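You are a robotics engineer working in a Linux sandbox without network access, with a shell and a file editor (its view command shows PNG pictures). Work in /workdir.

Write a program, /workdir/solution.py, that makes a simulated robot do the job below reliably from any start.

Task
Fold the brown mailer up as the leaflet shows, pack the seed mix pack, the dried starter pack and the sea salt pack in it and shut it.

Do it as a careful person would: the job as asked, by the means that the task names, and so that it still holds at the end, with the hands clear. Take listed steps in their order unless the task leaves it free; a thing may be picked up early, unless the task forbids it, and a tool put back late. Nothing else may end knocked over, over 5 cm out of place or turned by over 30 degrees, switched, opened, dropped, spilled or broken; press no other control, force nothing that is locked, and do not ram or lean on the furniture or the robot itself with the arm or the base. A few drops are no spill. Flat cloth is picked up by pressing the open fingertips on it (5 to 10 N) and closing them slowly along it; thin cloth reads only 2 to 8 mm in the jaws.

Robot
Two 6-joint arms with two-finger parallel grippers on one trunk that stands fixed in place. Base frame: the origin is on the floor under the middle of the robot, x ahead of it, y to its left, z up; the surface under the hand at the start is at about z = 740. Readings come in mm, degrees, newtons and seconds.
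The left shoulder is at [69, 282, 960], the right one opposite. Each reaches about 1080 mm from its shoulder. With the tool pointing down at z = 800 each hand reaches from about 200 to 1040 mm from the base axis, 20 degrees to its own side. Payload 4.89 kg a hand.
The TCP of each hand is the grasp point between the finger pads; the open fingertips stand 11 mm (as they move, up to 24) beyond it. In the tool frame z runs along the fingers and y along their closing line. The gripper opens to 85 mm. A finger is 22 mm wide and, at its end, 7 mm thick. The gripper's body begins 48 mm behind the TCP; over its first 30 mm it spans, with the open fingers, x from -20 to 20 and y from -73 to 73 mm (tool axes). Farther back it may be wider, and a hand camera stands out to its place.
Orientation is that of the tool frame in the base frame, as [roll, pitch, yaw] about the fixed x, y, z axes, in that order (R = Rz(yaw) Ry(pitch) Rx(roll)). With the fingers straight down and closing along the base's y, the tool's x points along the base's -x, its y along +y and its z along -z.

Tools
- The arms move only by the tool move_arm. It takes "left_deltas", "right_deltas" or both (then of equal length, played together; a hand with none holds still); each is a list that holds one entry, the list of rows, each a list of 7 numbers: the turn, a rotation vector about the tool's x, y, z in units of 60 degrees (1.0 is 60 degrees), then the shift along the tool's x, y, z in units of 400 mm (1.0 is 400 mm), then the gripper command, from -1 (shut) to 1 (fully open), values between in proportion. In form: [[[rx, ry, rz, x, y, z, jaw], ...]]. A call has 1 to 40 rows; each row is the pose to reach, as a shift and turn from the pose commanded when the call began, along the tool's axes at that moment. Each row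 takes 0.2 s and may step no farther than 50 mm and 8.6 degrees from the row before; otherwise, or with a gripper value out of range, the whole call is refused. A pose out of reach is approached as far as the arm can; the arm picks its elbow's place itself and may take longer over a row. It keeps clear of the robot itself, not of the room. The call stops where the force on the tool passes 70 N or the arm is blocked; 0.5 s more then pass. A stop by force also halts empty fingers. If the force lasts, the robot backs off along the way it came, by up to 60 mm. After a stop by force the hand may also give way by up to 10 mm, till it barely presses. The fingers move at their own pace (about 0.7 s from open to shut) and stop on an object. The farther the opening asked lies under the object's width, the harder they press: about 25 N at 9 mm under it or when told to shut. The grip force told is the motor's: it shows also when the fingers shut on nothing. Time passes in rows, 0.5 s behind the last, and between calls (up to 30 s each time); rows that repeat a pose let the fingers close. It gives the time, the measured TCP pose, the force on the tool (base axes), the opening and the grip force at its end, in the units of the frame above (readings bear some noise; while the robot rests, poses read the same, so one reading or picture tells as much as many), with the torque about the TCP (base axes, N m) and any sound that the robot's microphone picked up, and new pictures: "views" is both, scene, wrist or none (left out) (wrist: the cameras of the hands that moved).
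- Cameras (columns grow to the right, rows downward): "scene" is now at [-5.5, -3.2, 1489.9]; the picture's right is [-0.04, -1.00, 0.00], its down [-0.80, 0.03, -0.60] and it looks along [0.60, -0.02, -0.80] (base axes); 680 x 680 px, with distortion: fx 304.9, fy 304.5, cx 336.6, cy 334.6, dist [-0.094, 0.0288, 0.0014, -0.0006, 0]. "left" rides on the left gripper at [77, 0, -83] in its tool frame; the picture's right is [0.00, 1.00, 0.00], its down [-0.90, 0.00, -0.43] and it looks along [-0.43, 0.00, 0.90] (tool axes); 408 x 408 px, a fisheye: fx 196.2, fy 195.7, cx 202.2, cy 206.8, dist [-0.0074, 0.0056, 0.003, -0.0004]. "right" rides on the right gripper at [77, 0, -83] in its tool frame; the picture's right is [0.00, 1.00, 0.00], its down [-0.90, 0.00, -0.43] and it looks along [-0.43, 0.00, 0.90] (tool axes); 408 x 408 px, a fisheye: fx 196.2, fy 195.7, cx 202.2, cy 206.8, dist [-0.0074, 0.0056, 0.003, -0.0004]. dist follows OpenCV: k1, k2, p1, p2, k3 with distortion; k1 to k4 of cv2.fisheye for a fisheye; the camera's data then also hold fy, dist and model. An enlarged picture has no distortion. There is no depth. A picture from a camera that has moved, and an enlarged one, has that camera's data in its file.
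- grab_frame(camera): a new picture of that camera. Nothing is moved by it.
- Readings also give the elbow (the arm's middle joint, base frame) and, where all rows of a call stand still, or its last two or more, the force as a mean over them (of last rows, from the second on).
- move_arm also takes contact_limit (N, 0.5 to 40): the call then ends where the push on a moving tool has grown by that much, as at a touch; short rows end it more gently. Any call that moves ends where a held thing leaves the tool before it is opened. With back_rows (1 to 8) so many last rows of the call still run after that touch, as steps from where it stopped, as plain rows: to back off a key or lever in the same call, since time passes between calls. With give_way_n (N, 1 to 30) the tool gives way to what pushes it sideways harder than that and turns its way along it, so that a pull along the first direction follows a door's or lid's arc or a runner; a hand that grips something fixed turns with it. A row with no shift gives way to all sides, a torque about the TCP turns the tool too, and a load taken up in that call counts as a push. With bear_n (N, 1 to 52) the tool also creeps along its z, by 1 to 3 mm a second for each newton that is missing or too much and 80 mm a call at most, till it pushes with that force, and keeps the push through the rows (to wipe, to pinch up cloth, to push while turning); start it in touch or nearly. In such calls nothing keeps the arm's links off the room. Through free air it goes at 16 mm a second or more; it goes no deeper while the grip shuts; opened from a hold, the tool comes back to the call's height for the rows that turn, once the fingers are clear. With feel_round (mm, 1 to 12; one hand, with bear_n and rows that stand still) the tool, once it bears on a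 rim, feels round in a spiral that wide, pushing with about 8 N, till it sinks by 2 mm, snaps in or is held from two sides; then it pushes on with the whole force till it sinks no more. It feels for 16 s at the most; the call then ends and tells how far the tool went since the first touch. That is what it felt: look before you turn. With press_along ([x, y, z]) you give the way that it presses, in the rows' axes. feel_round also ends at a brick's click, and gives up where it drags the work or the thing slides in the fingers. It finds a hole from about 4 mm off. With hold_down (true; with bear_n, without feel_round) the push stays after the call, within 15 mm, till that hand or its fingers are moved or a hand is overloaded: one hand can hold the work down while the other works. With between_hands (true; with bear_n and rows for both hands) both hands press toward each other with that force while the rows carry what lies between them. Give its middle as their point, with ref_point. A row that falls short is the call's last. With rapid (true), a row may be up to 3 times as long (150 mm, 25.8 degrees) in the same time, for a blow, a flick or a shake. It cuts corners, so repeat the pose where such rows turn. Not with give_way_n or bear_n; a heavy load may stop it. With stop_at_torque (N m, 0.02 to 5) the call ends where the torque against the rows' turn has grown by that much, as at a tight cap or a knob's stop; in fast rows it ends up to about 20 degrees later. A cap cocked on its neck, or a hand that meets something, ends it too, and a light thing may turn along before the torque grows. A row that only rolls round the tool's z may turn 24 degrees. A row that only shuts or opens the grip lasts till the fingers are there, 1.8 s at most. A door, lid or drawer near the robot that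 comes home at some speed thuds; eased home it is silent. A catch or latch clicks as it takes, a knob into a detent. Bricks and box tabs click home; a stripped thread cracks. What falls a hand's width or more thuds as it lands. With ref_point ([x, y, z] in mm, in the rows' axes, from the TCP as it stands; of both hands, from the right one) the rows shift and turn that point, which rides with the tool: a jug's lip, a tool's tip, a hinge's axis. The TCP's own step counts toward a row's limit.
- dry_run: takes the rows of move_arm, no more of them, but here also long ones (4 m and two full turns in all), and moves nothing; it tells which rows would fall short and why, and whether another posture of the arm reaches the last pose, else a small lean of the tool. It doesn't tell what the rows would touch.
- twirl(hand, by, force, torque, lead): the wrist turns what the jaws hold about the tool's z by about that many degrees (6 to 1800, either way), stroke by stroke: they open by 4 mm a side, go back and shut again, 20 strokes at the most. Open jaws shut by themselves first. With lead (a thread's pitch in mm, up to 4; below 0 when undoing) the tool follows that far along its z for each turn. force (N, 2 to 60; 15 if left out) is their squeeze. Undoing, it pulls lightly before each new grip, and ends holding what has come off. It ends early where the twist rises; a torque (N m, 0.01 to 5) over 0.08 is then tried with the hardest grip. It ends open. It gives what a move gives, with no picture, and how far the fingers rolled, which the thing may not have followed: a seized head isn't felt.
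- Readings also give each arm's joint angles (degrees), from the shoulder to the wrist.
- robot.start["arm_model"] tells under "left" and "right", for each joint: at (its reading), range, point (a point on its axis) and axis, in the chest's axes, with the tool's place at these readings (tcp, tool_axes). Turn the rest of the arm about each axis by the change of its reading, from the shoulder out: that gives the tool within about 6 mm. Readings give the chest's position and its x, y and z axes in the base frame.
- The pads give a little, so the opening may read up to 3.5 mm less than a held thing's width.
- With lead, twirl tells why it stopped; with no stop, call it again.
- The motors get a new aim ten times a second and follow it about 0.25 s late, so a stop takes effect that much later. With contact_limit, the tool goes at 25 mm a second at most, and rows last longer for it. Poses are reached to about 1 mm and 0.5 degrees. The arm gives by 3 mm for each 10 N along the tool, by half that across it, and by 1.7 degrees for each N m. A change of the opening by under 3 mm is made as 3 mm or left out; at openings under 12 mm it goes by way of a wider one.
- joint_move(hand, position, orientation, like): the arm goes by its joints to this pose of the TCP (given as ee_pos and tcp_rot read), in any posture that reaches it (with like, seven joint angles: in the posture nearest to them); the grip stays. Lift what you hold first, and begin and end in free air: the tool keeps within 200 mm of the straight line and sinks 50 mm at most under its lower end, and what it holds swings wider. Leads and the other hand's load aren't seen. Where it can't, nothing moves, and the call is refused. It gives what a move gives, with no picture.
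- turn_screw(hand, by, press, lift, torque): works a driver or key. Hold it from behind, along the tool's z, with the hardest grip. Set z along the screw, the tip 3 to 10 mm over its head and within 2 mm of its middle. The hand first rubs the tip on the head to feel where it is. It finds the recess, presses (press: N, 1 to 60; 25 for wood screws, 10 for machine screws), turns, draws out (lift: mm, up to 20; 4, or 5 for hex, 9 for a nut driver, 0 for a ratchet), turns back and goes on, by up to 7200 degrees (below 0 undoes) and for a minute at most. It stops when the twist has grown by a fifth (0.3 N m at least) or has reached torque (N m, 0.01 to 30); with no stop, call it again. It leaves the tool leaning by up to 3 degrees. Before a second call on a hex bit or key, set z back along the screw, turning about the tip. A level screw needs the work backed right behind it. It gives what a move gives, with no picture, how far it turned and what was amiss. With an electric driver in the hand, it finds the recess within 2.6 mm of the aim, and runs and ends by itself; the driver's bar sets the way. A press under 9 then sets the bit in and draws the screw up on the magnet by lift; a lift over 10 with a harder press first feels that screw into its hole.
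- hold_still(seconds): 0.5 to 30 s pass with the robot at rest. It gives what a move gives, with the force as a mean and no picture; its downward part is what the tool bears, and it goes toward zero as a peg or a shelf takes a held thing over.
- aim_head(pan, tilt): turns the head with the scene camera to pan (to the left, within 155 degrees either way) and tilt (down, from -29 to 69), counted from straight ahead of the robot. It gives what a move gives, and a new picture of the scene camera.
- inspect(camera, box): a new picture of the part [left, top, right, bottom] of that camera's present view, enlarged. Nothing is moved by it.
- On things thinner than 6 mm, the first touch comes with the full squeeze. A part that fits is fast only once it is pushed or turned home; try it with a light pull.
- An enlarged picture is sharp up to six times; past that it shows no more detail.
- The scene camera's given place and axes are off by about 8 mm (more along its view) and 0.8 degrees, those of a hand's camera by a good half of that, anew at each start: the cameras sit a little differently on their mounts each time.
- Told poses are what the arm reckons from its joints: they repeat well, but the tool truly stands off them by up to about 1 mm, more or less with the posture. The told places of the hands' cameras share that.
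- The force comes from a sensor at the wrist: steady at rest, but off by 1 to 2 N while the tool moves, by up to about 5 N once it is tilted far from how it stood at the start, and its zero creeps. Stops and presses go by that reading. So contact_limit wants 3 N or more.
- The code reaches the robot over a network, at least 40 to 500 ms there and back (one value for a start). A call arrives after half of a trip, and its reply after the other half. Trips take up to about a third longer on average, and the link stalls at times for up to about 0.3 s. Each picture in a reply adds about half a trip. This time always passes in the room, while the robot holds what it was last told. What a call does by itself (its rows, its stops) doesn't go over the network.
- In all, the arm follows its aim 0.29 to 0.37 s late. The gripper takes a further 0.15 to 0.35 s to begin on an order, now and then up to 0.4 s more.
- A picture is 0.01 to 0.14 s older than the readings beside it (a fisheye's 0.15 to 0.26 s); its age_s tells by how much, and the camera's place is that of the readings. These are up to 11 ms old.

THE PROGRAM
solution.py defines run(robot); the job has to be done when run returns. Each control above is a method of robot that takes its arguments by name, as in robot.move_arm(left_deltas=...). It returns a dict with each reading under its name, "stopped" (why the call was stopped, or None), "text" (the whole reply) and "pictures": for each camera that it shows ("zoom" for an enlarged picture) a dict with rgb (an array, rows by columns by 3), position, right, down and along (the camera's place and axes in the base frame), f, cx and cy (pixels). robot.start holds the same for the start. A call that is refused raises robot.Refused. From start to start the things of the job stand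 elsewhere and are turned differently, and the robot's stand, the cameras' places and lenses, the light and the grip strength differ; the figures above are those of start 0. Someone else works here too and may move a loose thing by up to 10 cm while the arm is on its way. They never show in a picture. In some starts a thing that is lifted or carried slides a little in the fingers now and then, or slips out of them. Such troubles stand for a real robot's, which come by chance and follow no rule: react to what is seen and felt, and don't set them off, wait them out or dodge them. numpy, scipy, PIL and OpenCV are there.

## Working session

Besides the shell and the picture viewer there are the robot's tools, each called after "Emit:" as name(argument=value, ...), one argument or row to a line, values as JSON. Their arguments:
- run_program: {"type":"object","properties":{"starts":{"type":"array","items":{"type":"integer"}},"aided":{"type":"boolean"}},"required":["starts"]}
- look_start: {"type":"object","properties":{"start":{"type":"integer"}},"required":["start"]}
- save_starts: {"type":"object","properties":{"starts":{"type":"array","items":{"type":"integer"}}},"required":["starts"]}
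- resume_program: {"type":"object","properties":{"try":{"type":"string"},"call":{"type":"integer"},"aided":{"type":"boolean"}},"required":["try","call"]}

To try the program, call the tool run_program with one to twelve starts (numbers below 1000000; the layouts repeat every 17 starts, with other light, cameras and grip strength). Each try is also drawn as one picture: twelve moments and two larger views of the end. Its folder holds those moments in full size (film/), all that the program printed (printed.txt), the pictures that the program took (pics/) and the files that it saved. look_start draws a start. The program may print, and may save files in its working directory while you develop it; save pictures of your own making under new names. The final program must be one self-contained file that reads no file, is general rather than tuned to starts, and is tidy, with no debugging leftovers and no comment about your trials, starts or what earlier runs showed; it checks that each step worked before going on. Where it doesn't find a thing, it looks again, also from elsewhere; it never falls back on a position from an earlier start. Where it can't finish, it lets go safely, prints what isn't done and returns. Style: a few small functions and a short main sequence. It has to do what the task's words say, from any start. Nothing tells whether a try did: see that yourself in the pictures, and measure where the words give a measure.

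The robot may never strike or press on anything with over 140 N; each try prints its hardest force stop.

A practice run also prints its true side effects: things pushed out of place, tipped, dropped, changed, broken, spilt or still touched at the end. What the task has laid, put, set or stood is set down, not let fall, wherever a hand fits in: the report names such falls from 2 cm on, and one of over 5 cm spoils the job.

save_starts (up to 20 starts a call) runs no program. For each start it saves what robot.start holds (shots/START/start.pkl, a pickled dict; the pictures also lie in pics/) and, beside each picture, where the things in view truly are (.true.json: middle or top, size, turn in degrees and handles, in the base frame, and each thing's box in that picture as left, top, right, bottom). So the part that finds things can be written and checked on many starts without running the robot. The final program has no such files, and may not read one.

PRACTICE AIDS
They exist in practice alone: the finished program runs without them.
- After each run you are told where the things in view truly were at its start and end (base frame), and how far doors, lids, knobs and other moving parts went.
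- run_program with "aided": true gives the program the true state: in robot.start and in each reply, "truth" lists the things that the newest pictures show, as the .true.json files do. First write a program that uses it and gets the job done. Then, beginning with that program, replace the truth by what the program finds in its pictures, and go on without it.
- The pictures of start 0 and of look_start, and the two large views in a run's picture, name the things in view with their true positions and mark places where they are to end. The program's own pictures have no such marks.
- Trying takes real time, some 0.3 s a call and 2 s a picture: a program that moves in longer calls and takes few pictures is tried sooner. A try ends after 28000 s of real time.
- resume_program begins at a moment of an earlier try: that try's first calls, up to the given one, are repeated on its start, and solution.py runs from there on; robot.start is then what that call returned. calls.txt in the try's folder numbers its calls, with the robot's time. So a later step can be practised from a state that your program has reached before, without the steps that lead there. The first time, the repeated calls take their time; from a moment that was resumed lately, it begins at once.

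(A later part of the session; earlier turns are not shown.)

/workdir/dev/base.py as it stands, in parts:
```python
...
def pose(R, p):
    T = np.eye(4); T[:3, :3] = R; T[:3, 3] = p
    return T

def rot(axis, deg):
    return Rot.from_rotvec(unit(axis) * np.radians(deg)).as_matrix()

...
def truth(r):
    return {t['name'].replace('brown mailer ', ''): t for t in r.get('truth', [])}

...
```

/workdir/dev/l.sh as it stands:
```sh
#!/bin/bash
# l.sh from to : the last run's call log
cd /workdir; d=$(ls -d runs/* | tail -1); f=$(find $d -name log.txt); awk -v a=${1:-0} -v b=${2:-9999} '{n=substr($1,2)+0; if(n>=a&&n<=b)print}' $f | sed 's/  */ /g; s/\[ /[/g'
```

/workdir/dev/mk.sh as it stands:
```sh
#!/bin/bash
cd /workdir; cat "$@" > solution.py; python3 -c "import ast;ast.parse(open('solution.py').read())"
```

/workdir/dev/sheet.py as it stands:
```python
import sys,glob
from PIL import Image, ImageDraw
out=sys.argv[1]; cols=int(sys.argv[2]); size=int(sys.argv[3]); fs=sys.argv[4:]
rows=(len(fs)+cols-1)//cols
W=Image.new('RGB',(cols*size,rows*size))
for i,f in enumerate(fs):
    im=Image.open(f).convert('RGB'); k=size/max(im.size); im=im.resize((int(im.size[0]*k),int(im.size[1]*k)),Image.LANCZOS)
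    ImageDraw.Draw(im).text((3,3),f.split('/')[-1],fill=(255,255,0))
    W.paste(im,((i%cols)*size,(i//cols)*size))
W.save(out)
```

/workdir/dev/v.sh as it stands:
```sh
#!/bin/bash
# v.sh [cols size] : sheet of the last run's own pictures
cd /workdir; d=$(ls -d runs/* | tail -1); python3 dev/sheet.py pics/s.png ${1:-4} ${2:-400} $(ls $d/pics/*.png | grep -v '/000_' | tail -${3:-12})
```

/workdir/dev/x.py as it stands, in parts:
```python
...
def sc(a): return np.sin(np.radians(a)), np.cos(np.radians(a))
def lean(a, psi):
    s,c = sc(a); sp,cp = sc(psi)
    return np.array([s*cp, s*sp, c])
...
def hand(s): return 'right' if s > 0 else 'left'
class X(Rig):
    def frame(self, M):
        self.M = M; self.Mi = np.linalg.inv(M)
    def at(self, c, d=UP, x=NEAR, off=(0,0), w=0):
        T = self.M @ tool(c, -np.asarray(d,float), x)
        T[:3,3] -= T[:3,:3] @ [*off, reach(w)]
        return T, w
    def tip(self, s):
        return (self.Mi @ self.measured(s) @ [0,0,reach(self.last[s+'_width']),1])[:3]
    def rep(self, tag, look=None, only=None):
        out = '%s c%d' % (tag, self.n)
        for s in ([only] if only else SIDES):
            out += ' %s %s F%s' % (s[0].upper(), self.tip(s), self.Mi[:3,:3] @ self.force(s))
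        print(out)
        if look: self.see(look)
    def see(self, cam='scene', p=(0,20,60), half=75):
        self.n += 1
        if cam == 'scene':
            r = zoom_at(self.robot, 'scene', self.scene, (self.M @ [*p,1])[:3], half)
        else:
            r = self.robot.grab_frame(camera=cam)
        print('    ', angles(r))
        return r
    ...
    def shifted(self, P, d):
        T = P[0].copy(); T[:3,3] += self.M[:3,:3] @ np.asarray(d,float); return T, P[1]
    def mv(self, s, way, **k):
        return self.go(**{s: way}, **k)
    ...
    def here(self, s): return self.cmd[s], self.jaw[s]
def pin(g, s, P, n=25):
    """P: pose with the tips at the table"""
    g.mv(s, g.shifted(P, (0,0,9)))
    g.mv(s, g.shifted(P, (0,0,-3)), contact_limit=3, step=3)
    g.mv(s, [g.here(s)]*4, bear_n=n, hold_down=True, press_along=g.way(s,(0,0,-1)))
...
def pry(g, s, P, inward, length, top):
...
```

View /workdir/pics/s.png

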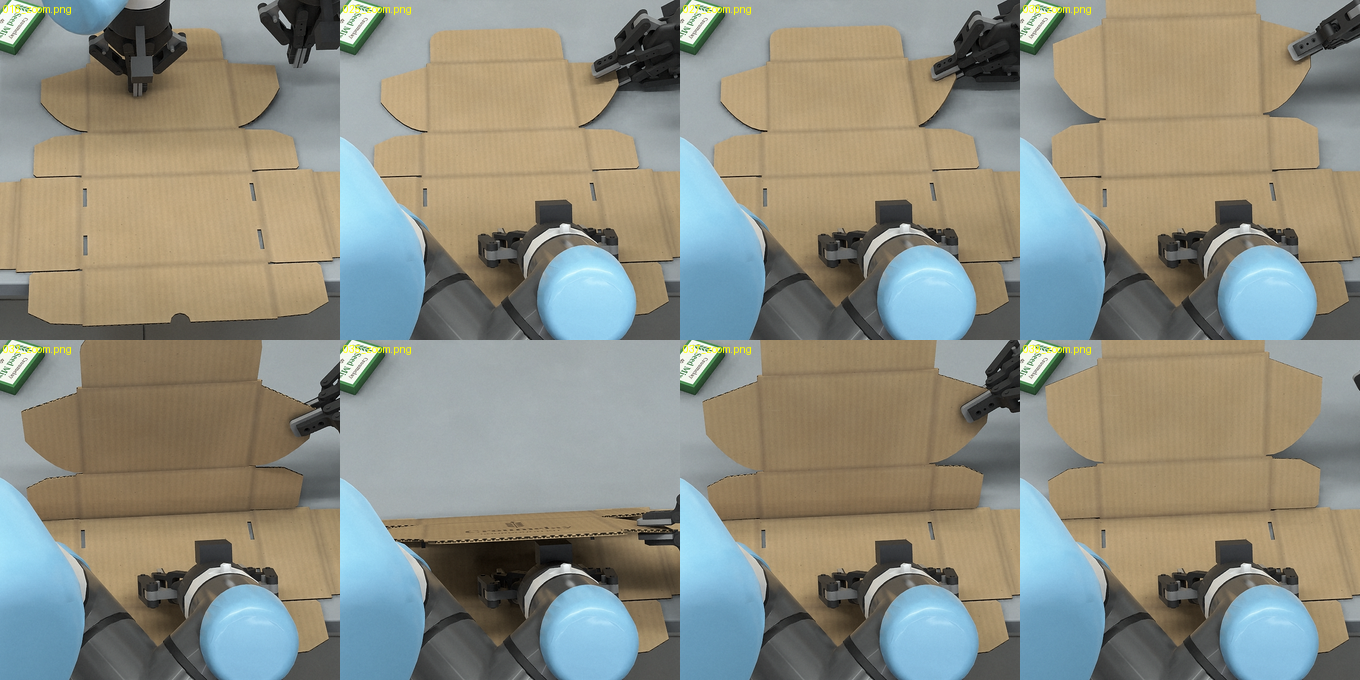

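Emit:
resume_program(
  try="015_start12",
  call=31,
  aided=true,
)

```text
start 12: the program ran to its end; ended at 94 s after 24 calls; force stops 0; side effects: kit box is still touched; picture: runs/016_start12/film.png
truly, at the start (base frame, mm): brown mailer middle [484.0, -55.0, 741.0], turned -88.0 degrees; seed mix pack middle [812.0, 157.0, 748.0], turned 155.0 degrees; brown mailer inside top [488.0, -55.0, 743.0], turned -88.0 degrees; dried starter pack middle [470.0, 280.0, 748.0], turned 48.0 degrees; sea salt pack middle [562.0, -411.0, 748.0], turned 30.0 degrees; brown mailer right back ear middle [587.0, -186.0, 741.0], turned to 0.0 degrees (shut 90.0, open 0.0); brown mailer right inner wall middle [492.0, -276.0, 741.0], turned to 0.0 degrees (shut 90.0, open 0.0); brown mailer right wall top middle [490.0, -238.0, 741.0], turned to 0.0 degrees (shut 90.0, open 0.0); brown mailer right lid wing middle [686.0, -172.0, 741.0], turned to 0.0 degrees (shut 90.0, open 0.0); brown mailer right outer wall middle [489.0, -199.0, 741.0], turned to 0.0 degrees (shut 90.0, open 0.0); brown mailer left inner wall middle [477.0, 166.0, 741.0], turned to 0.0 degrees (shut 90.0, open 0.0); brown mailer left back ear middle [578.0, 82.0, 741.0], turned to 0.0 degrees (shut 90.0, open 0.0); brown mailer left wall top middle [479.0, 128.0, 741.0], turned to 0.0 degrees (shut 90.0, open 0.0); brown mailer left outer wall middle [480.0, 89.0, 741.0], turned to 0.0 degrees (shut 90.0, open 0.0); brown mailer left lid wing middle [678.0, 75.0, 741.0], turned to 0.0 degrees (shut 90.0, open 0.0); brown mailer right front ear middle [391.0, -192.0, 741.0], turned to 0.0 degrees (shut 90.0, open 0.0)
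truly, at the end (base frame, mm): brown mailer middle [495.0, -56.0, 741.0], turned -84.0 degrees; seed mix pack middle [812.0, 157.0, 748.0], turned 155.0 degrees; brown mailer inside top [499.0, -55.0, 743.0], turned -84.0 degrees; dried starter pack middle [470.0, 280.0, 748.0], turned 48.0 degrees; sea salt pack middle [562.0, -411.0, 748.0], turned 30.0 degrees; brown mailer back wall middle [578.0, -47.0, 771.0], turned to 56.8 degrees (shut 90.0, open 0.0); brown mailer front wall middle [427.0, -62.0, 777.0], turned to 83.6 degrees (shut 90.0, open 0.0); brown mailer right front ear middle [425.0, -192.0, 774.0], turned to -32.4 degrees (shut 90.0, open 0.0); brown mailer left back ear middle [564.0, 86.0, 770.0], turned to 0.0 degrees (shut 90.0, open 0.0); brown mailer left outer wall middle [480.0, 88.0, 742.0], turned to 0.0 degrees (shut 90.0, open 0.0); brown mailer left wall top middle [477.0, 126.0, 742.0], turned to -0.0 degrees (shut 90.0, open 0.0); brown mailer left front ear middle [399.0, 65.0, 774.0], turned to -32.4 degrees (shut 90.0, open 0.0); brown mailer lid middle [632.0, -42.0, 853.0], turned to -0.6 degrees (shut 90.0, open 0.0); brown mailer left lid wing middle [620.0, 81.0, 853.0], turned to 0.0 degrees (shut 90.0, open 0.0); brown mailer right outer wall middle [509.0, -199.0, 741.0], turned to -0.0 degrees (shut 90.0, open 0.0); brown mailer left inner wall middle [473.0, 165.0, 742.0], turned to -0.0 degrees (shut 90.0, open 0.0)
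truly, parts that move: brown mailer right back ear turns from 90 (shut) to 0 (open) degrees: 0 at the start, 0 to 0 on the way, 0 at the end; brown mailer right inner wall turns from 90 (shut) to 0 (open) degrees: 0 at the start, 0 to 0 on the way, -0 at the end; brown mailer right wall top turns from 90 (shut) to 0 (open) degrees: 0 at the start, 0 to 0 on the way, 0 at the end; brown mailer right lid wing turns from 90 (shut) to 0 (open) degrees: 0 at the start, 0 to 31.9 on the way, 11.6 at the end; brown mailer right outer wall turns from 90 (shut) to 0 (open) degrees: 0 at the start, 0 to 0 on the way, -0 at the end; brown mailer left inner wall turns from 90 (shut) to 0 (open) degrees: 0 at the start, 0 to 0 on the way, -0 at the end; brown mailer left back ear turns from 90 (shut) to 0 (open) degrees: 0 at the start, 0 to 0 on the way, 0 at the end; brown mailer left wall top turns from 90 (shut) to 0 (open) degrees: 0 at the start, 0 to 0 on the way, -0 at the end
60 c6 L [-47.9  34.8   3.8] F[-1.1  1.2 19.6] R [  60.8 -106.2   45.9] F[ 1.  -3.6 -1.1]
     box [494.0, -55.0, 742.0] -85.0 0 | BW=57 FW=50 LBE=0 LFE=0 LIW=-0 LLW=0 LOW=0 LWT=-0 L=-1 RFE=0 ROW=0
140 c8 L [-47.8  35.2   3.8] F[-0.3  1.8 19.3] R [ 60.4 -33.7  41.1] F[-0.8 -2.5  3.5]
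     box [495.0, -55.0, 741.0] -84.0 0 | BW=57 FW=127 LBE=0 LFE=0 LOW=0 LWT=-0 L=-1 RBE=0 RFE=0 ROW=0 RWT=0
free c10 L [-47.8  35.1   3.8] F[-0.4  1.8 19.1] R [  60.1 -103.8   45.8] F[-0.3  0.8  0.7]
     box [495.0, -55.0, 741.0] -84.0 0 | BW=57 FW=64 LBE=0 LFE=0 LIW=-0 LLW=0 LOW=0 LWT=-0 L=-1 RFE=0 ROW=0
150 c12 L [-47.8  35.    3.8] F[ 0.   2.3 18.3] R [ 60.3 -27.9  34.5] F[-2.5 -4.   8.3]
     box [495.0, -55.0, 741.0] -84.0 0 | BW=57 FW=138 LBE=0 LFE=-5 LOW=0 LWT=-0 L=-1 RBE=0 RFE=-5 ROW=-0 RWT=0
free c14 L [-47.8  35.    3.8] F[-0.5  1.5 19. ] R [  60.2 -104.3   46.1] F[-0.2  1.   0. ]
     box [495.0, -55.0, 741.0] -84.0 0 | BW=57 FW=71 LBE=0 LFE=-1 LIW=-0 LLW=0 LOW=0 LWT=-0 L=-1 RFE=-1 ROW=-0
160 c16 L [-47.8  35.    3.8] F[-1.4  0.6 21.1] R [ 60.5 -24.2  29.6] F[-0.2 -7.8 20.2]
     box [495.0, -55.0, 741.0] -84.0 0 | BW=57 FW=145 LBE=0 LFE=-20 LOW=0 LWT=-0 L=-1 RBE=0 RFE=-20 ROW=0 RWT=0
free c18 L [-47.8  35.1   3.8] F[-1.   0.7 19.3] R [  60.1 -103.6   46.4] F[-0.2  0.8  0.4]
     box [495.0, -55.0, 741.0] -84.0 0 | BW=57 FW=77 LBE=0 LFE=-9 LIW=-0 LLW=0 LOW=0 LWT=-0 L=-1 RFE=-9 ROW=-0
170 c20 L [-47.7  35.    3.8] F[-0.9  1.3 20.9] R [ 60.3 -21.5  24.3] F[  0.  -11.7  30.6]
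     box [495.0, -55.0, 741.0] -84.0 0 | BW=57 FW=153 LBE=0 LFE=-45 LOW=0 LWT=-0 L=-1 RBE=0 RFE=-45 ROW=0 RWT=0
free c22 L [-47.8  35.1   3.8] F[-1.2  0.4 19.8] R [  60.1 -103.7   46.8] F[0.2 1.3 0.5]
     box [495.0, -56.0, 741.0] -84.0 0 | BW=57 FW=84 LBE=0 LFE=-32 LIW=-0 LLW=0 LOW=0 LWT=-0 L=-1 RFE=-32 ROW=-0
```

```bash
cd /workdir
cat >> dev/steps.py <<'EOF'
def ear_pose(g, s, e, a, phi, r=47, h=20):
    sa, ca = sc(a); sp, cp = sc(phi)
    u = np.array([0,e*ca,sa]); n = np.array([0,-e*sa,ca]); X = np.array([s,0,0])
    t = cp*X + sp*n; m = -sp*X + cp*n
    c = np.array([s*105,e*64,1.4]) + h*u + r*t - (1.4 + 5*abs(m[0]) + 11*abs(m[1]))*m
    return g.at(c, lean(45, 0 if s>0 else 180))
def ear(g, s, e, a, start, tops):
    k = hand(s)
    P = ear_pose(g,s,e,a,start)
    g.mv(k, [g.shifted(g.here(k),(s*30,0,60)), g.shifted(P,(s*60,0,70)), g.shifted(P,(s*40,0,5)), P])
    for top in tops:
        g.mv(k, [ear_pose(g,s,e,a,p) for p in range(start,top+1,10)], step=12); g.rep('ear %d'%top,'scene', k)
        g.mv(k, [ear_pose(g,s,e,a,p) for p in range(top,49,-10)], step=12); g.rep('free','scene', k)
        start = 60
def sync(g):
    T = truth(g.see('scene', half=110))
    c = np.array(T['brown mailer']['centre'][:2]); y = T['brown mailer']['yaw']
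    for a,b in (('right inner wall','left inner wall'),('right outer wall','left outer wall')):
        if a in T and b in T and abs(T[a]['now'])<3 and abs(T[b]['now'])<3:
            d = np.subtract(T[a]['centre'],T[b]['centre']); y = np.degrees(np.arctan2(d[1],d[0])); break
    print('   sync', c, round(y,1))
    g.frame(pose(rot((0,0,1),y),[*c,740]))
EOF
cat > dev/e.py <<'EOF'
def run(robot):
    g = X(robot); g.frame(pose(rot((0,0,1),-84),[495,-55.5,740])); g.scene = robot.grab_frame(camera='scene')['pictures']['scene']
    g.jaw = dict(left=0, right=0)
    ear(g, 1, -1, 84, -50, (130,150,170))
    ear(g, 1, 1, 57, -20, (130,150,170))
EOF
dev/mk.sh dev/base.py dev/x.py dev/steps.py dev/e.py; tail -3 runs/016_start12/calls.txt
```

```text
53 89.3 s inspect
54 93.4 s move_arm
55 93.5 s inspect
```

Emit:
resume_program(
  try="016_start12",
  call=55,
  aided=true,
)

```text
start 12: the program ran to its end; ended at 138 s after 27 calls; force stops 0; side effects: kit box is still touched; picture: runs/017_start12/film.png
truly, at the start (base frame, mm): brown mailer middle [484.0, -55.0, 741.0], turned -88.0 degrees; seed mix pack middle [812.0, 157.0, 748.0], turned 155.0 degrees; brown mailer inside top [488.0, -55.0, 743.0], turned -88.0 degrees; dried starter pack middle [470.0, 280.0, 748.0], turned 48.0 degrees; sea salt pack middle [562.0, -411.0, 748.0], turned 30.0 degrees; brown mailer right back ear middle [587.0, -186.0, 741.0], turned to 0.0 degrees (shut 90.0, open 0.0); brown mailer right inner wall middle [492.0, -276.0, 741.0], turned to 0.0 degrees (shut 90.0, open 0.0); brown mailer right wall top middle [490.0, -238.0, 741.0], turned to 0.0 degrees (shut 90.0, open 0.0); brown mailer right lid wing middle [686.0, -172.0, 741.0], turned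 to 0.0 degrees (shut 90.0, open 0.0); brown mailer right outer wall middle [489.0, -199.0, 741.0], turned to 0.0 degrees (shut 90.0, open 0.0); brown mailer left inner wall middle [477.0, 166.0, 741.0], turned to 0.0 degrees (shut 90.0, open 0.0); brown mailer left back ear middle [578.0, 82.0, 741.0], turned to 0.0 degrees (shut 90.0, open 0.0); brown mailer left wall top middle [479.0, 128.0, 741.0], turned to 0.0 degrees (shut 90.0, open 0.0); brown mailer left outer wall middle [480.0, 89.0, 741.0], turned to 0.0 degrees (shut 90.0, open 0.0); brown mailer left lid wing middle [678.0, 75.0, 741.0], turned to 0.0 degrees (shut 90.0, open 0.0); brown mailer right front ear middle [391.0, -192.0, 741.0], turned to 0.0 degrees (shut 90.0, open 0.0)
truly, at the end (base frame, mm): brown mailer middle [501.0, -51.0, 741.0], turned -82.0 degrees; brown mailer inside top [505.0, -51.0, 743.0], turned -82.0 degrees; dried starter pack middle [470.0, 280.0, 748.0], turned 48.0 degrees; sea salt pack middle [562.0, -411.0, 748.0], turned 30.0 degrees; brown mailer right wall top middle [528.0, -232.0, 742.0], turned to -0.0 degrees (shut 90.0, open 0.0); brown mailer right outer wall middle [522.0, -194.0, 742.0], turned to 0.0 degrees (shut 90.0, open 0.0); brown mailer right back ear middle [584.0, -151.0, 786.0], turned to 78.9 degrees (shut 90.0, open 0.0); brown mailer right inner wall middle [533.0, -270.0, 742.0], turned to -0.0 degrees (shut 90.0, open 0.0); brown mailer back wall middle [589.0, -38.0, 767.0], turned to 45.9 degrees (shut 90.0, open 0.0); brown mailer left outer wall middle [480.0, 91.0, 742.0], turned to 0.0 degrees (shut 90.0, open 0.0); brown mailer right front ear middle [471.0, -159.0, 782.0], turned to 95.9 degrees (shut 90.0, open 0.0); brown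 mailer left back ear middle [568.0, 94.0, 766.0], turned to 0.0 degrees (shut 90.0, open 0.0); brown mailer front wall middle [428.0, -62.0, 775.0], turned to 74.5 degrees (shut 90.0, open 0.0); brown mailer left wall top middle [474.0, 130.0, 742.0], turned to -0.0 degrees (shut 90.0, open 0.0); brown mailer left front ear middle [394.0, 64.0, 770.0], turned to -32.9 degrees (shut 90.0, open 0.0); brown mailer right lid wing middle [671.0, -150.0, 841.0], turned to 11.6 degrees (shut 90.0, open 0.0)
truly, parts that move: brown mailer right back ear turns from 90 (shut) to 0 (open) degrees: 0 at the start, 0 to 153.2 on the way, 78.9 at the end; brown mailer right inner wall turns from 90 (shut) to 0 (open) degrees: 0 at the start, 0 to 0 on the way, -0 at the end; brown mailer right wall top turns from 90 (shut) to 0 (open) degrees: 0 at the start, 0 to 0 on the way, -0 at the end; brown mailer right lid wing turns from 90 (shut) to 0 (open) degrees: 0 at the start, 0 to 11.6 on the way, 11.6 at the end; brown mailer right outer wall turns from 90 (shut) to 0 (open) degrees: 0 at the start, 0 to 0 on the way, 0 at the end; brown mailer left inner wall turns from 90 (shut) to 0 (open) degrees: 0 at the start, 0 to 0 on the way, -0 at the end; brown mailer left back ear turns from 90 (shut) to 0 (open) degrees: 0 at the start, 0 to 0 on the way, 0 at the end; brown mailer left wall top turns from 90 (shut) to 0 (open) degrees: 0 at the start, 0 to 0 on the way, -0 at the end
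ear 130 c2 R [ 84.8 -23.1  24.9] F[ 1.   1.3 -0.8]
     box [508.0, -52.0, 741.0] -78.0 0 | BW=56 FW=74 LBE=0 LFE=-32 LOW=0 LWT=-0 RBE=0 RFE=153 RIW=0 ROW=0 RWT=-0
free c4 R [144.6 -38.5  23.3] F[-0.3  0.5 -0.9]
     box [508.0, -52.0, 741.0] -78.0 0 | BW=56 FW=74 LBE=0 LFE=-32 LOW=0 LWT=-0 RBE=0 RFE=79 RIW=0 ROW=0 RWT=-0
ear 150 c6 R [ 71.8 -31.2  24.3] F[ 0.6  2.  -0.9]
     box [508.0, -52.0, 741.0] -78.0 0 | BW=56 FW=74 LBE=0 LFE=-32 LOW=0 LWT=-0 RBE=0 RFE=172 RIW=0 ROW=0 RWT=-0
free c8 R [145.2 -38.8  23.4] F[-0.1  0.8 -0.7]
     box [508.0, -52.0, 741.0] -78.0 0 | BW=56 FW=74 LBE=0 LFE=-32 LOW=0 LWT=-0 RBE=0 RFE=90 RIW=-0 ROW=0 RWT=-0
ear 170 c10 R [ 63.3 -43.   25.3] F[3.8 8.5 3.2]
     box [501.0, -51.0, 741.0] -82.0 0 | BW=56 FW=74 LBE=0 LFE=-36 LOW=0 LWT=-0 L=-0 RBE=0 RFE=172 ROW=0 RWT=-0
free c12 R [145.3 -39.1  23.2] F[-0.2  0.7 -1. ]
     box [501.0, -51.0, 741.0] -82.0 0 | BW=56 FW=74 LBE=0 LFE=-36 LOW=0 LWT=-0 RBE=0 RFE=96 RIW=-0 ROW=0 RWT=-0
ear 130 c15 R [84.4 38.3 40.5] F[ 1.1  0.4 -0.7]
     box [501.0, -51.0, 741.0] -82.0 0 | BW=54 FW=74 LBE=0 LOW=0 LWT=-0 RBE=114 RFE=96 RIW=-0 RLW=12 ROW=0 RWT=-0
free c17 R [144.9  50.   32.8] F[-0.1  0.2 -1.1]
     box [501.0, -51.0, 741.0] -82.0 0 | BW=54 FW=74 LBE=0 LOW=0 LWT=-0 RBE=58 RFE=96 RIW=-0 RLW=12 ROW=0 RWT=-0
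ear 150 c19 R [71.1 46.2 35.6] F[ 1.2  0.2 -0.7]
     box [501.0, -51.0, 741.0] -82.0 0 | BW=51 FW=74 LBE=0 LFE=-33 LOW=0 LWT=-0 RBE=133 RFE=96 RLW=12 ROW=0 RWT=-0
free c21 R [144.6  49.6  32.9] F[ 0.1  0.3 -1. ]
     box [501.0, -51.0, 741.0] -82.0 0 | BW=51 FW=74 LBE=0 LOW=0 LWT=-0 RBE=68 RFE=96 RIW=-0 RLW=12 ROW=0 RWT=-0
ear 170 c23 R [61.6 58.3 27.3] F[ 0.6  0.  -0.5]
     box [501.0, -51.0, 741.0] -82.0 0 | BW=46 FW=74 LBE=0 LFE=-33 LOW=0 LWT=-0 RBE=153 RFE=96 RLW=12 ROW=0 RWT=-0
free c25 R [144.9  49.8  32.6] F[-0.1  0.8 -0.7]
     box [501.0, -51.0, 741.0] -82.0 0 | BW=46 FW=74 LBE=0 LFE=-33 LOW=0 LWT=-0 RBE=79 RFE=96 RIW=-0 ROW=0 RWT=-0
```

```bash
cd /workdir; dev/v.sh 4 340 12
```

```text
(no output)
```

View /workdir/pics/s.png

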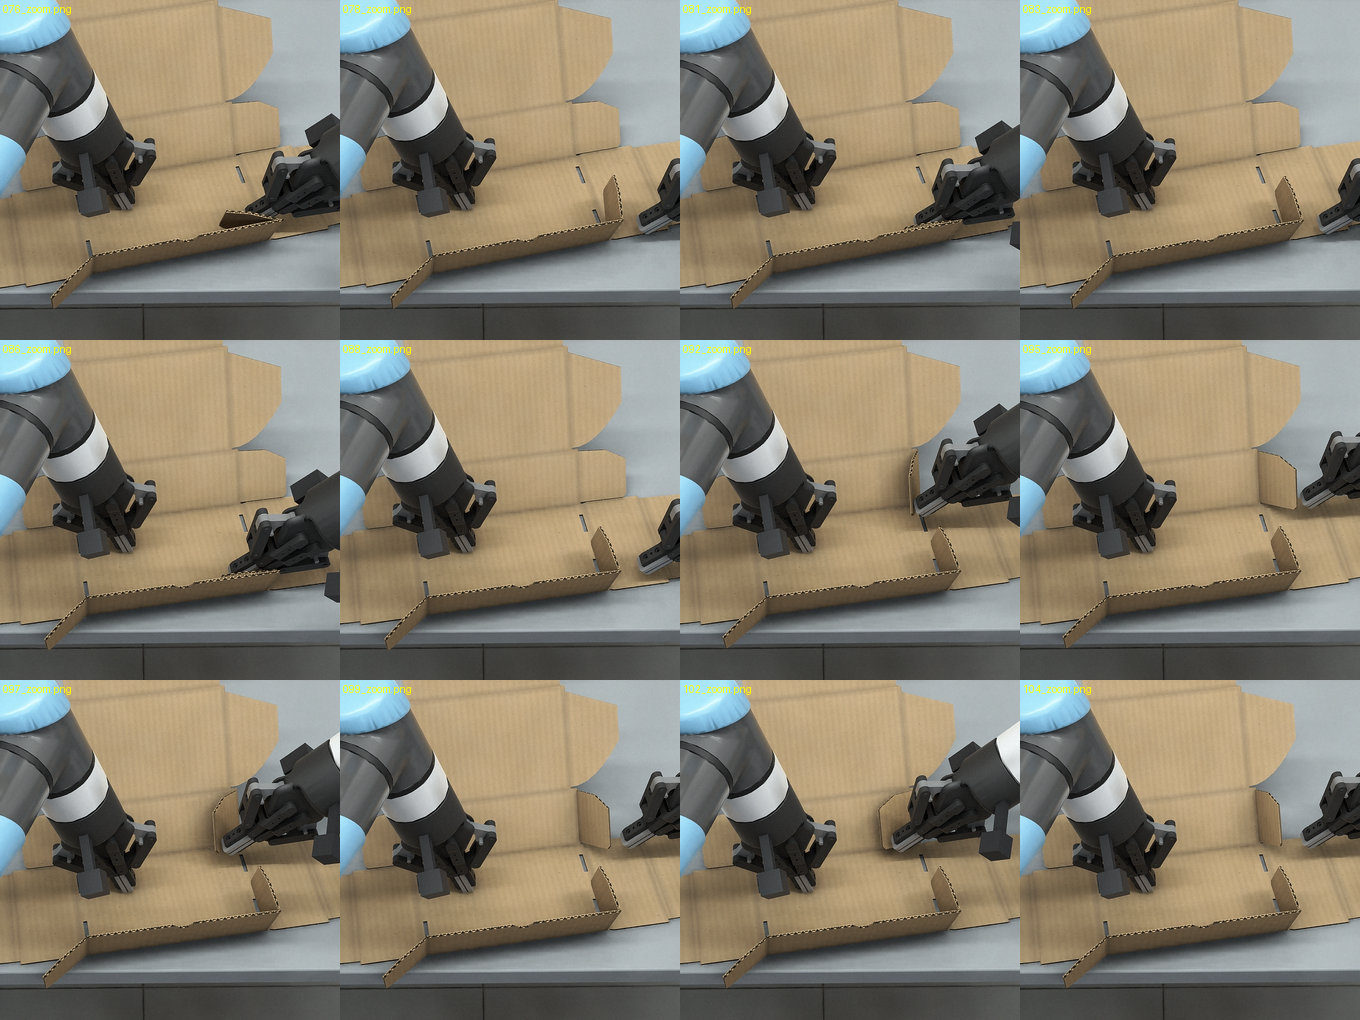

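```bash
cd /workdir; cp dev/steps.py dev/steps_old1.py; cat > dev/steps.py <<'EOF'
def outward(s): return 0 if s > 0 else 180
def park(g, s):
    k = hand(s); p = g.tip(k)
    g.mv(k, [g.shifted(g.here(k), (0,0,max(0,110-p[2]))), g.at((s*230,0,170), lean(10,outward(s)))])
def hold(g, s, x, y, n=30):
    H = lambda z: g.at((x,y,z), lean(10,outward(s)), (s,0,0), w=0) if 0 else g.at((x,y,z), w=60)
    k = hand(s); p = g.tip(k)
    g.mv(k, [g.shifted(g.here(k), (0,0,max(0,100-p[2]))), H(100)])
    pin(g, k, H(2), n)
def back_ear(g, s):
    k = hand(s)
    F = lambda x, z, L=0: g.at((s*x,96,z), lean(L,outward(s)), (s,0,0), (-11,0))
    g.mv(k, F(175,100))
    pry(g, k, F(164,0), (-s,0,0), 59, 45)
    way = [F(172,12), F(170,3)]
    way += [F(106.4+59*sc(a)[1], max(3,59*sc(a)[0]-16)) for a in range(20,91,10)]
    over = [F(105+45*sc(a)[1]+1.4*sc(a)[0], 1.4+45*sc(a)[0]-1.4*sc(a)[1], (a-90)/4) for a in (*range(100,161,10),168)]
    g.mv(k, way+over, step=10); g.rep('back ear', 'scene', k)
    g.mv(k, over[::-1]+[F(125,45), F(135,45)], step=12); g.rep('free', 'scene', k)
def front_wall(g, top=148):
    def wall(a, r=56):
        s,c = sc(a)
        return g.at((70, -64-r*c-1.4*s, 1.4+r*s-1.4*c), lean(np.interp(a,(30,110),(30,0)),-90)+[np.interp(a,(30,110),(0,.3)),0,0], off=(-11,0))
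    F = lambda y, z: g.at((70,y,z), lean(30,-90), off=(-11,0))
    g.mv('right', [g.shifted(g.here('right'),(20,0,60)), F(-160,80), F(-160,-25), F(-127,-25)])
    g.mv('right', [F(-124,-10), F(-121,5)]+[wall(a) for a in (*range(20,top,10),top)], step=8); g.rep('front','scene','right')
    g.mv('right', [wall(a) for a in range(top,55,-10)], step=10); g.rep('free','scene','right')
def front_ear(g, s, a=76):
    k = hand(s); sa, ca = sc(a)
    u = np.array([0,-ca,sa]); n = np.array([0,sa,ca]); X = np.array([s,0,0]); sl, cl = sc(22)
    def F(x, pad, w, h=36):
        return g.at(np.array([0,-64,1.4]) + x*X + (pad-w/2)*n + h*u, cl*u+sl*X, X, w=w)
    g.mv(k, [g.shifted(g.here(k),(0,0,max(0,100-g.tip(k)[2]))), F(150,-45,0,100), F(150,-45,0)])
    g.mv(k, [F(152,-9,0), F(155,15,0), F(141,30,0), F(141,30,40), F(141,30,40), F(141,30,40), F(78,30,40)], step=10); g.rep('in','scene',k)
    g.mv(k, [F(78,30-4*i,40-7*i+(i==4)*-1) for i in range(1,5)]+[F(78,14,11)]*3); g.rep('squeeze','scene',k)
    g.mv(k, [F(78,14+4*i,11+7*i) for i in range(1,5)]+[F(78,30,40)]*2+[F(140,30,40), F(145,30,40,100)], step=10); g.rep('free','scene',k)
def sync(g):
    T = truth(g.see('scene', half=110))
    c = np.array(T['brown mailer']['centre'][:2]); y = T['brown mailer']['yaw']
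    for a,b in (('right inner wall','left inner wall'),('right outer wall','left outer wall')):
        if a in T and b in T:
            d = np.subtract(T[a]['pivot'],T[b]['pivot']); y = np.degrees(np.arctan2(d[1],d[0])); break
    print('   sync', c, round(y,1))
    g.frame(pose(rot((0,0,1),y),[*c,740]))
EOF
cat > dev/e.py <<'EOF'
def run(robot):
    g = X(robot); g.frame(pose(rot((0,0,1),-88.0),[484,-55,740])); g.scene = robot.start['pictures']['scene']
    park(g, 1); hold(g, -1, -35, 100); back_ear(g, 1)
    park(g, -1); hold(g, 1, 25, 100); back_ear(g, -1)
    park(g, 1); park(g, -1); sync(g)
    hold(g, -1, -45, 32); front_wall(g); front_ear(g, 1)
    park(g, -1); hold(g, 1, 30, 25); front_ear(g, -1)
    park(g, 1); park(g, -1); sync(g)
EOF
dev/mk.sh dev/base.py dev/x.py dev/steps.py dev/e.py
```

```text
(no output)
```

Emit:
run_program(
  starts=[12],
  aided=true,
)

```text
start 12: the program ran to its end; ended at 189 s after 97 calls; force stops 1, the hardest at 88 N; side effects: none; picture: runs/018_start12/film.png
truly, at the start (base frame, mm): brown mailer middle [484.0, -55.0, 741.0], turned -88.0 degrees; seed mix pack middle [812.0, 157.0, 748.0], turned 155.0 degrees; brown mailer inside top [488.0, -55.0, 743.0], turned -88.0 degrees; dried starter pack middle [470.0, 280.0, 748.0], turned 48.0 degrees; sea salt pack middle [562.0, -411.0, 748.0], turned 30.0 degrees; brown mailer right back ear middle [587.0, -186.0, 741.0], turned to 0.0 degrees (shut 90.0, open 0.0); brown mailer right inner wall middle [492.0, -276.0, 741.0], turned to 0.0 degrees (shut 90.0, open 0.0); brown mailer right wall top middle [490.0, -238.0, 741.0], turned to 0.0 degrees (shut 90.0, open 0.0); brown mailer right lid wing middle [686.0, -172.0, 741.0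], turned to 0.0 degrees (shut 90.0, open 0.0); brown mailer right outer wall middle [489.0, -199.0, 741.0], turned to 0.0 degrees (shut 90.0, open 0.0); brown mailer left inner wall middle [477.0, 166.0, 741.0], turned to 0.0 degrees (shut 90.0, open 0.0); brown mailer left back ear middle [578.0, 82.0, 741.0], turned to 0.0 degrees (shut 90.0, open 0.0); brown mailer left wall top middle [479.0, 128.0, 741.0], turned to 0.0 degrees (shut 90.0, open 0.0); brown mailer left outer wall middle [480.0, 89.0, 741.0], turned to 0.0 degrees (shut 90.0, open 0.0); brown mailer left lid wing middle [678.0, 75.0, 741.0], turned to 0.0 degrees (shut 90.0, open 0.0); brown mailer right front ear middle [391.0, -192.0, 741.0], turned to 0.0 degrees (shut 90.0, open 0.0)
truly, at the end (base frame, mm): brown mailer middle [483.0, -69.0, 742.0], turned -88.0 degrees; seed mix pack middle [812.0, 157.0, 748.0], turned 155.0 degrees; brown mailer inside top [487.0, -69.0, 743.0], turned -88.0 degrees; dried starter pack middle [470.0, 280.0, 748.0], turned 48.0 degrees; sea salt pack middle [562.0, -411.0, 748.0], turned 30.0 degrees; brown mailer right inner wall middle [490.0, -290.0, 742.0], turned to -0.0 degrees (shut 90.0, open 0.0); brown mailer right wall top middle [489.0, -252.0, 742.0], turned to -0.0 degrees (shut 90.0, open 0.0); brown mailer left inner wall middle [476.0, 152.0, 742.0], turned to -0.0 degrees (shut 90.0, open 0.0); brown mailer left wall top middle [478.0, 114.0, 742.0], turned to -0.0 degrees (shut 90.0, open 0.0); brown mailer right outer wall middle [487.0, -213.0, 742.0], turned to 0.0 degrees (shut 90.0, open 0.0); brown mailer left outer wall middle [479.0, 75.0, 742.0], turned to 0.0 degrees (shut 90.0, open 0.0); brown mailer right back ear middle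 [584.0, -171.0, 770.0], turned to 90.3 degrees (shut 90.0, open 0.0); brown mailer right front ear middle [389.0, -206.0, 742.0], turned to 0.0 degrees (shut 90.0, open 0.0); brown mailer left front ear middle [381.0, 62.0, 741.0], turned to 0.0 degrees (shut 90.0, open 0.0); brown mailer left back ear middle [577.0, 67.0, 742.0], turned to 0.9 degrees (shut 90.0, open 0.0); brown mailer right lid wing middle [685.0, -187.0, 742.0], turned to 0.1 degrees (shut 90.0, open 0.0)
truly, parts that move: brown mailer right back ear turns from 90 (shut) to 0 (open) degrees: 0 at the start, 0 to 172 on the way, 90.3 at the end; brown mailer right inner wall turns from 90 (shut) to 0 (open) degrees: 0 at the start, 0 to 0 on the way, -0 at the end; brown mailer right wall top turns from 90 (shut) to 0 (open) degrees: 0 at the start, 0 to 0 on the way, -0 at the end; brown mailer right lid wing turns from 90 (shut) to 0 (open) degrees: 0 at the start, 0 to 0.1 on the way, 0.1 at the end; brown mailer right outer wall turns from 90 (shut) to 0 (open) degrees: 0 at the start, 0 to 0 on the way, 0 at the end; brown mailer left inner wall turns from 90 (shut) to 0 (open) degrees: 0 at the start, 0 to 0 on the way, -0 at the end; brown mailer left back ear turns from 90 (shut) to 0 (open) degrees: 0 at the start, 0 to 0.9 on the way, 0.9 at the end; brown mailer left wall top turns from 90 (shut) to 0 (open) degrees: 0 at the start, 0 to 0 on the way, -0 at the end
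 pose is now the measured one
   edge 7.8 0.7 [8.2 0.6 3.9]
   pry -0.8 [19.  -0.7 -4.6]
   edge 7.8 1.7 [7.9 0.5 1. ]
   pry 0.3 [18.1  0.1 -4.1]
   edge 7.8 0.1 [8.4 0.3 1.1]
   pry 0.4 [18.   0.5 -4.7]
back ear c60 L [-70.9  94.9   9.3] F[ 0.7 -0.   0. ]
     box [483.0, -69.0, 742.0] -88.0 0 | BW=-0 LBE=1 LFE=0 LIW=-0 LLW=0 LOW=0 LWT=-0 L=0 RBE=90 RLW=0 ROW=0
free c62 L [-145.7   95.9   45.9] F[ 0.8 -0.4 -0.1]
     box [483.0, -69.0, 742.0] -88.0 0 | BW=-0 LBE=1 LFE=0 LIW=-0 LLW=0 LOW=0 LWT=-0 L=0 RBE=90 RLW=0 ROW=0
     box [483.0, -69.0, 742.0] -88.0 0 | LBE=1 LFE=0 LIW=-0 LOW=0 LWT=-0 RBE=90 RFE=0 RIW=-0 RLW=0 ROW=0 RWT=-0
   sync [483. -69.] -88.3
   !! c71 right hand out of reach, approached as far as the arm can: row 12 (row 12: the arm would meet the robot's body; short by 15.0 mm and 0.0 degrees)
front c72 R [ 54.5 -70.4  68.9] F[-0.3  0.2  0.6]
     box [483.0, -69.0, 741.0] -88.0 0 | BW=0 FW=-0 LBE=1 LFE=0 LOW=0 LWT=-0 L=-0 RBE=90 RFE=0 ROW=0 RWT=-0
free c74 R [  57.8 -147.3   80.2] F[-0.3  1.3  0.5]
     box [483.0, -69.0, 741.0] -88.0 0 | BW=0 FW=-0 LBE=1 LFE=0 LIW=-0 LLW=0 LOW=0 LWT=-0 L=-0 RBE=90 RFE=0
   !! c76 right hand out of reach, approached as far as the arm can: row 10 (row 10: the arm would meet the robot's body; short by 5.0 mm and 5.0 degrees)
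in c77 R [ 68.  -84.2 128.9] F[0.1 0.3 0.2]
     box [483.0, -69.0, 741.0] -88.0 0 | BW=0 FW=-0 LBE=1 LFE=0 LIW=-0 LLW=0 LOW=0 LWT=-0 L=-0 RBE=90 RFE=0
squeeze c79 R [ 68.3 -85.2 128.4] F[-0.2  0.9  0. ]
     box [483.0, -69.0, 741.0] -88.0 0 | BW=0 FW=-0 LBE=1 LFE=0 LIW=-0 LLW=0 LOW=0 LWT=-0 L=-0 RBE=90 RFE=0
free c81 R [ 126.3 -120.4  191.7] F[-0.5  0.9  0.3]
     box [483.0, -69.0, 741.0] -88.0 0 | BW=0 FW=-0 LBE=1 LFE=0 LIW=-0 LLW=0 LOW=0 LWT=-0 L=-0 RBE=90 ROW=0
   stop: stopped in row 3 (left hand): the held thing left the tool; the commanded pose is now the measured one
in c89 L [-85.2 -66.9  25.8] F[ 0.1  1.  -0.7]
     box [483.0, -69.0, 742.0] -88.0 0 | BW=-0 FW=-0 LBE=1 LFE=0 LIW=-0 LOW=0 LWT=-0 RBE=90 RFE=0 ROW=0 RWT=-0
squeeze c91 L [-86.1 -68.3  25.2] F[ 0.6  1.  -1. ]
     box [483.0, -69.0, 742.0] -88.0 0 | BW=-0 FW=-0 LBE=1 LFE=0 LIW=-0 LOW=0 LWT=-0 RBE=90 RFE=0 ROW=0 RWT=-0
free c93 L [-149.9  -82.1   90.9] F[ 1.3  0.4 -1.4]
     box [483.0, -69.0, 742.0] -88.0 0 | BW=-0 FW=-0 LFE=0 LIW=-0 LOW=0 LWT=-0 RBE=90 RFE=0 RIW=-0 ROW=0 RWT=-0
     box [483.0, -69.0, 742.0] -88.0 0 | LBE=1 LFE=0 LIW=-0 LOW=0 LWT=-0 RBE=90 RFE=0 RIW=-0 RLW=0 ROW=0 RWT=-0
   sync [483. -69.] -88.2
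```

```bash
cd /workdir; head -c 2500 runs/018_start12/printed.txt; echo; dev/l.sh 19 30 | cut -c1-200; dev/l.sh 69 71 | cut -c1-200
```

```text
   edge -0.6 4.6 [ 0.8 -0.3  0.6]
   pry 5.4 [0.7 0.2 0.2]
back ear c14 R [73.3 95.1 10.1] F[ 2.  -2.1  5.6]
     box [485.0, -55.0, 742.0] -88.0 0 | BW=-0 LBE=0 LLW=0 LOW=0 LWT=-0 L=0 RBE=172 RIW=-0 RLW=0 ROW=0 RWT=-0
free c16 R [145.9  95.   44.5] F[-0.1  0.   0.2]
     box [485.0, -55.0, 742.0] -88.0 0 | BW=-0 LBE=0 LLW=0 LOW=0 LWT=-0 L=0 RBE=90 RIW=-0 RLW=0 ROW=0 RWT=-0
   stop: stopped in row 3 (left hand): the held thing left the tool; the commanded pose is now the measured one
   !! c19 right hand out of reach, approached as far as the arm can: row 13 (row 13: the arm would meet the other arm; short by 8.0 mm and 6.0 degrees)
   !! c20 right hand out of reach, approached as far as the arm can: row 1 (row 1: the arm would meet the other arm; short by 30.0 mm and 0.0 degrees)
   !! c21 right hand out of reach, approached as far as the arm can: row 2 (row 2: the arm would meet the other arm; short by 6.0 mm and 0.0 degrees)
   !! c22 right hand out of reach, approached as far as the arm can: row 1 (row 1: the arm would meet the robot's body; short by 0.0 mm and 0.0 degrees)
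   stop: stopped in row 6 (left hand): the force on the tool passed its limit at 88 N (the readings are from after the stop) (hand on the other arm); the commanded pose is now the measured one
   edge 7.8 0.7 [8.2 0.6 3.9]
   pry -0.8 [19.  -0.7 -4.6]
   edge 7.8 1.7 [7.9 0.5 1. ]
   pry 0.3 [18.1  0.1 -4.1]
   edge 7.8 0.1 [8.4 0.3 1.1]
   pry 0.4 [18.   0.5 -4.7]
back ear c60 L [-70.9  94.9   9.3] F[ 0.7 -0.   0. ]
     box [483.0, -69.0, 742.0] -88.0 0 | BW=-0 LBE=1 LFE=0 LIW=-0 LLW=0 LOW=0 LWT=-0 L=0 RBE=90 RLW=0 ROW=0
free c62 L [-145.7   95.9   45.9] F[ 0.8 -0.4 -0.1]
     box [483.0, -69.0, 742.0] -88.0 0 | BW=-0 LBE=1 LFE=0 LIW=-0 LLW=0 LOW=0 LWT=-0 L=0 RBE=90 RLW=0 ROW=0
     box [483.0, -69.0, 742.0] -88.0 0 | LBE=1 LFE=0 LIW=-0 LOW=0 LWT=-0 RBE=90 RFE=0 RIW=-0 RLW=0 ROW=0 RWT=-0
   sync [483. -69.] -88.3
   !! c71 right hand out of reach, approached as far as the arm can: row 12 (row 12: the arm would meet the robot's body; short by 15.0 mm and 0.0 degrees)
front c72 R [ 54.5 -70.4  68.9] F[-0.3  0.2  0.6]
     box [483.0, -69.0, 741.0] -88.0 0 | BW=0 FW=-0 LBE=1 LFE=0 LOW=0 LWT=-0 L=-0 RBE=90 RFE=0 ROW=0 RWT=-0
free c74 R [  57.8 -147.3   80.2] F[-0.3  1.3  0.5]
     box [483.0, -69.0, 741.0] -88.0 0 | BW=0 FW=-0 LBE=1 LFE=0 LIW=-0 LLW=0 LOW=0 LWT=-0 L=-0 RBE=90 RFE=0
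   !! c76 right hand out of reach, approached as far as the arm can: row 10 (row 10: the arm would meet 
c19 t42.2 r n14 goal [25. 100. 100.] at [51.9 95.8 100.1] w56 F[36.7 -18.4 6.5] Q[0.86, 1.68, 0.46] rot14.3 
c20 t43.1 r n3 goal [25. 100. 11.] at [51.8 95.9 100.1] w56 F[36.9 -17.6 6.5] Q[0.81, 1.71, 0.43] rot14.2 
c21 t44.3 r n4 cont=3 goal [25. 100. -1.] at [51.8 95.9 100.1] w56 F[37. -17.7 6.7] Q[0.82, 1.73, 0.42] rot14.2 
c22 t45.2 r n4 bear=30,hold=True goal [25. 100. -1.] at [51.8 95.9 100.1] w56 F[36.9 -17.5 6.6] Q[0.79, 1.7, 0.43] rot14.2 
c23 t46.9 l n12 goal [-186. 96. 100.] at [-81.7 107.1 76.3] w0 F[2. 3.7 -0.3] Q[-0.19, 0.26, 0.18] rot64.8 stopped in row 6 (left hand): the force 
c24 t49.4 l n9 goal [-182. 96. 6.] at [-176.4 101.1 3.4] w0 F[2.5 2. 3.4] Q[-0.1, 0.14, 0.03] rot3.8 
c25 t50.3 l n5 cont=3 goal [-182. 96. -4.] at [-176.8 101.3 3.5] w0 F[0.7 1. 1.1] Q[-0.07, 0.14, -0.01] rot4.0 stopped in row 1 (left hand): the force 
c26 t52.0 l n5 bear=1.5 goal [-177. 96. 3.5] at [-176.6 95. 3.9] w0 F[0.1 0.9 3.4] Q[-0.08, 0.0, 0.01] rot0.6 
c27 t53.3 l n3 bear=1.5 goal [-175.6 96. 3.9] at [-175.5 96.1 4. ] w0 F[-0.1 -0.4 0.3] Q[0.04, -0.01, 0.0] rot0.2 
c28 t54.6 l n3 bear=1.5 goal [-174.2 96. 4. ] at [-174.4 95.8 4.1] w0 F[-0. -0.1 2.5] Q[-0.1, -0.04, -0.03] rot0.3 
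c29 t55.9 l n3 bear=1.5 goal [-172.8 96. 4.1] at [-172.8 96.8 4.1] w0 F[-0.3 0.7 2.6] Q[-0.07, -0.04, 0.0] rot0.2 
c30 t57.2 l n3 bear=1.5 goal [-171.4 96. 4.1] at [-171.5 96. 4.1] w0 F[-0.4 0.3 -0.2] Q[-0.07, -0.05, 0.0] rot0.2 
c69 t122.7 l n4 cont=3 goal [-45. 32. -1.] at [-44.6 31. 4.3] w61 F[0.1 -1.4 1.4] Q[0.18, 0.04, 0.01] rot0.2 stopped in row 4 (left hand): the force 
c70 t124.9 l n4 bear=30,hold=True goal [-44.6 31. 4.2] at [-44. 30.9 3.8] w64 F[-1.9 -6.9 28.1] Q[0.01, 0.23, 0.03] rot0.6 
c71 t128.0 r n14 goal [70. -136.5 -30.5] at [64.7 -176.5 3.8] w0 F[-0.4 1.3 0.9] Q[-0.28, -0.09, -0.09] rot4.8 
```

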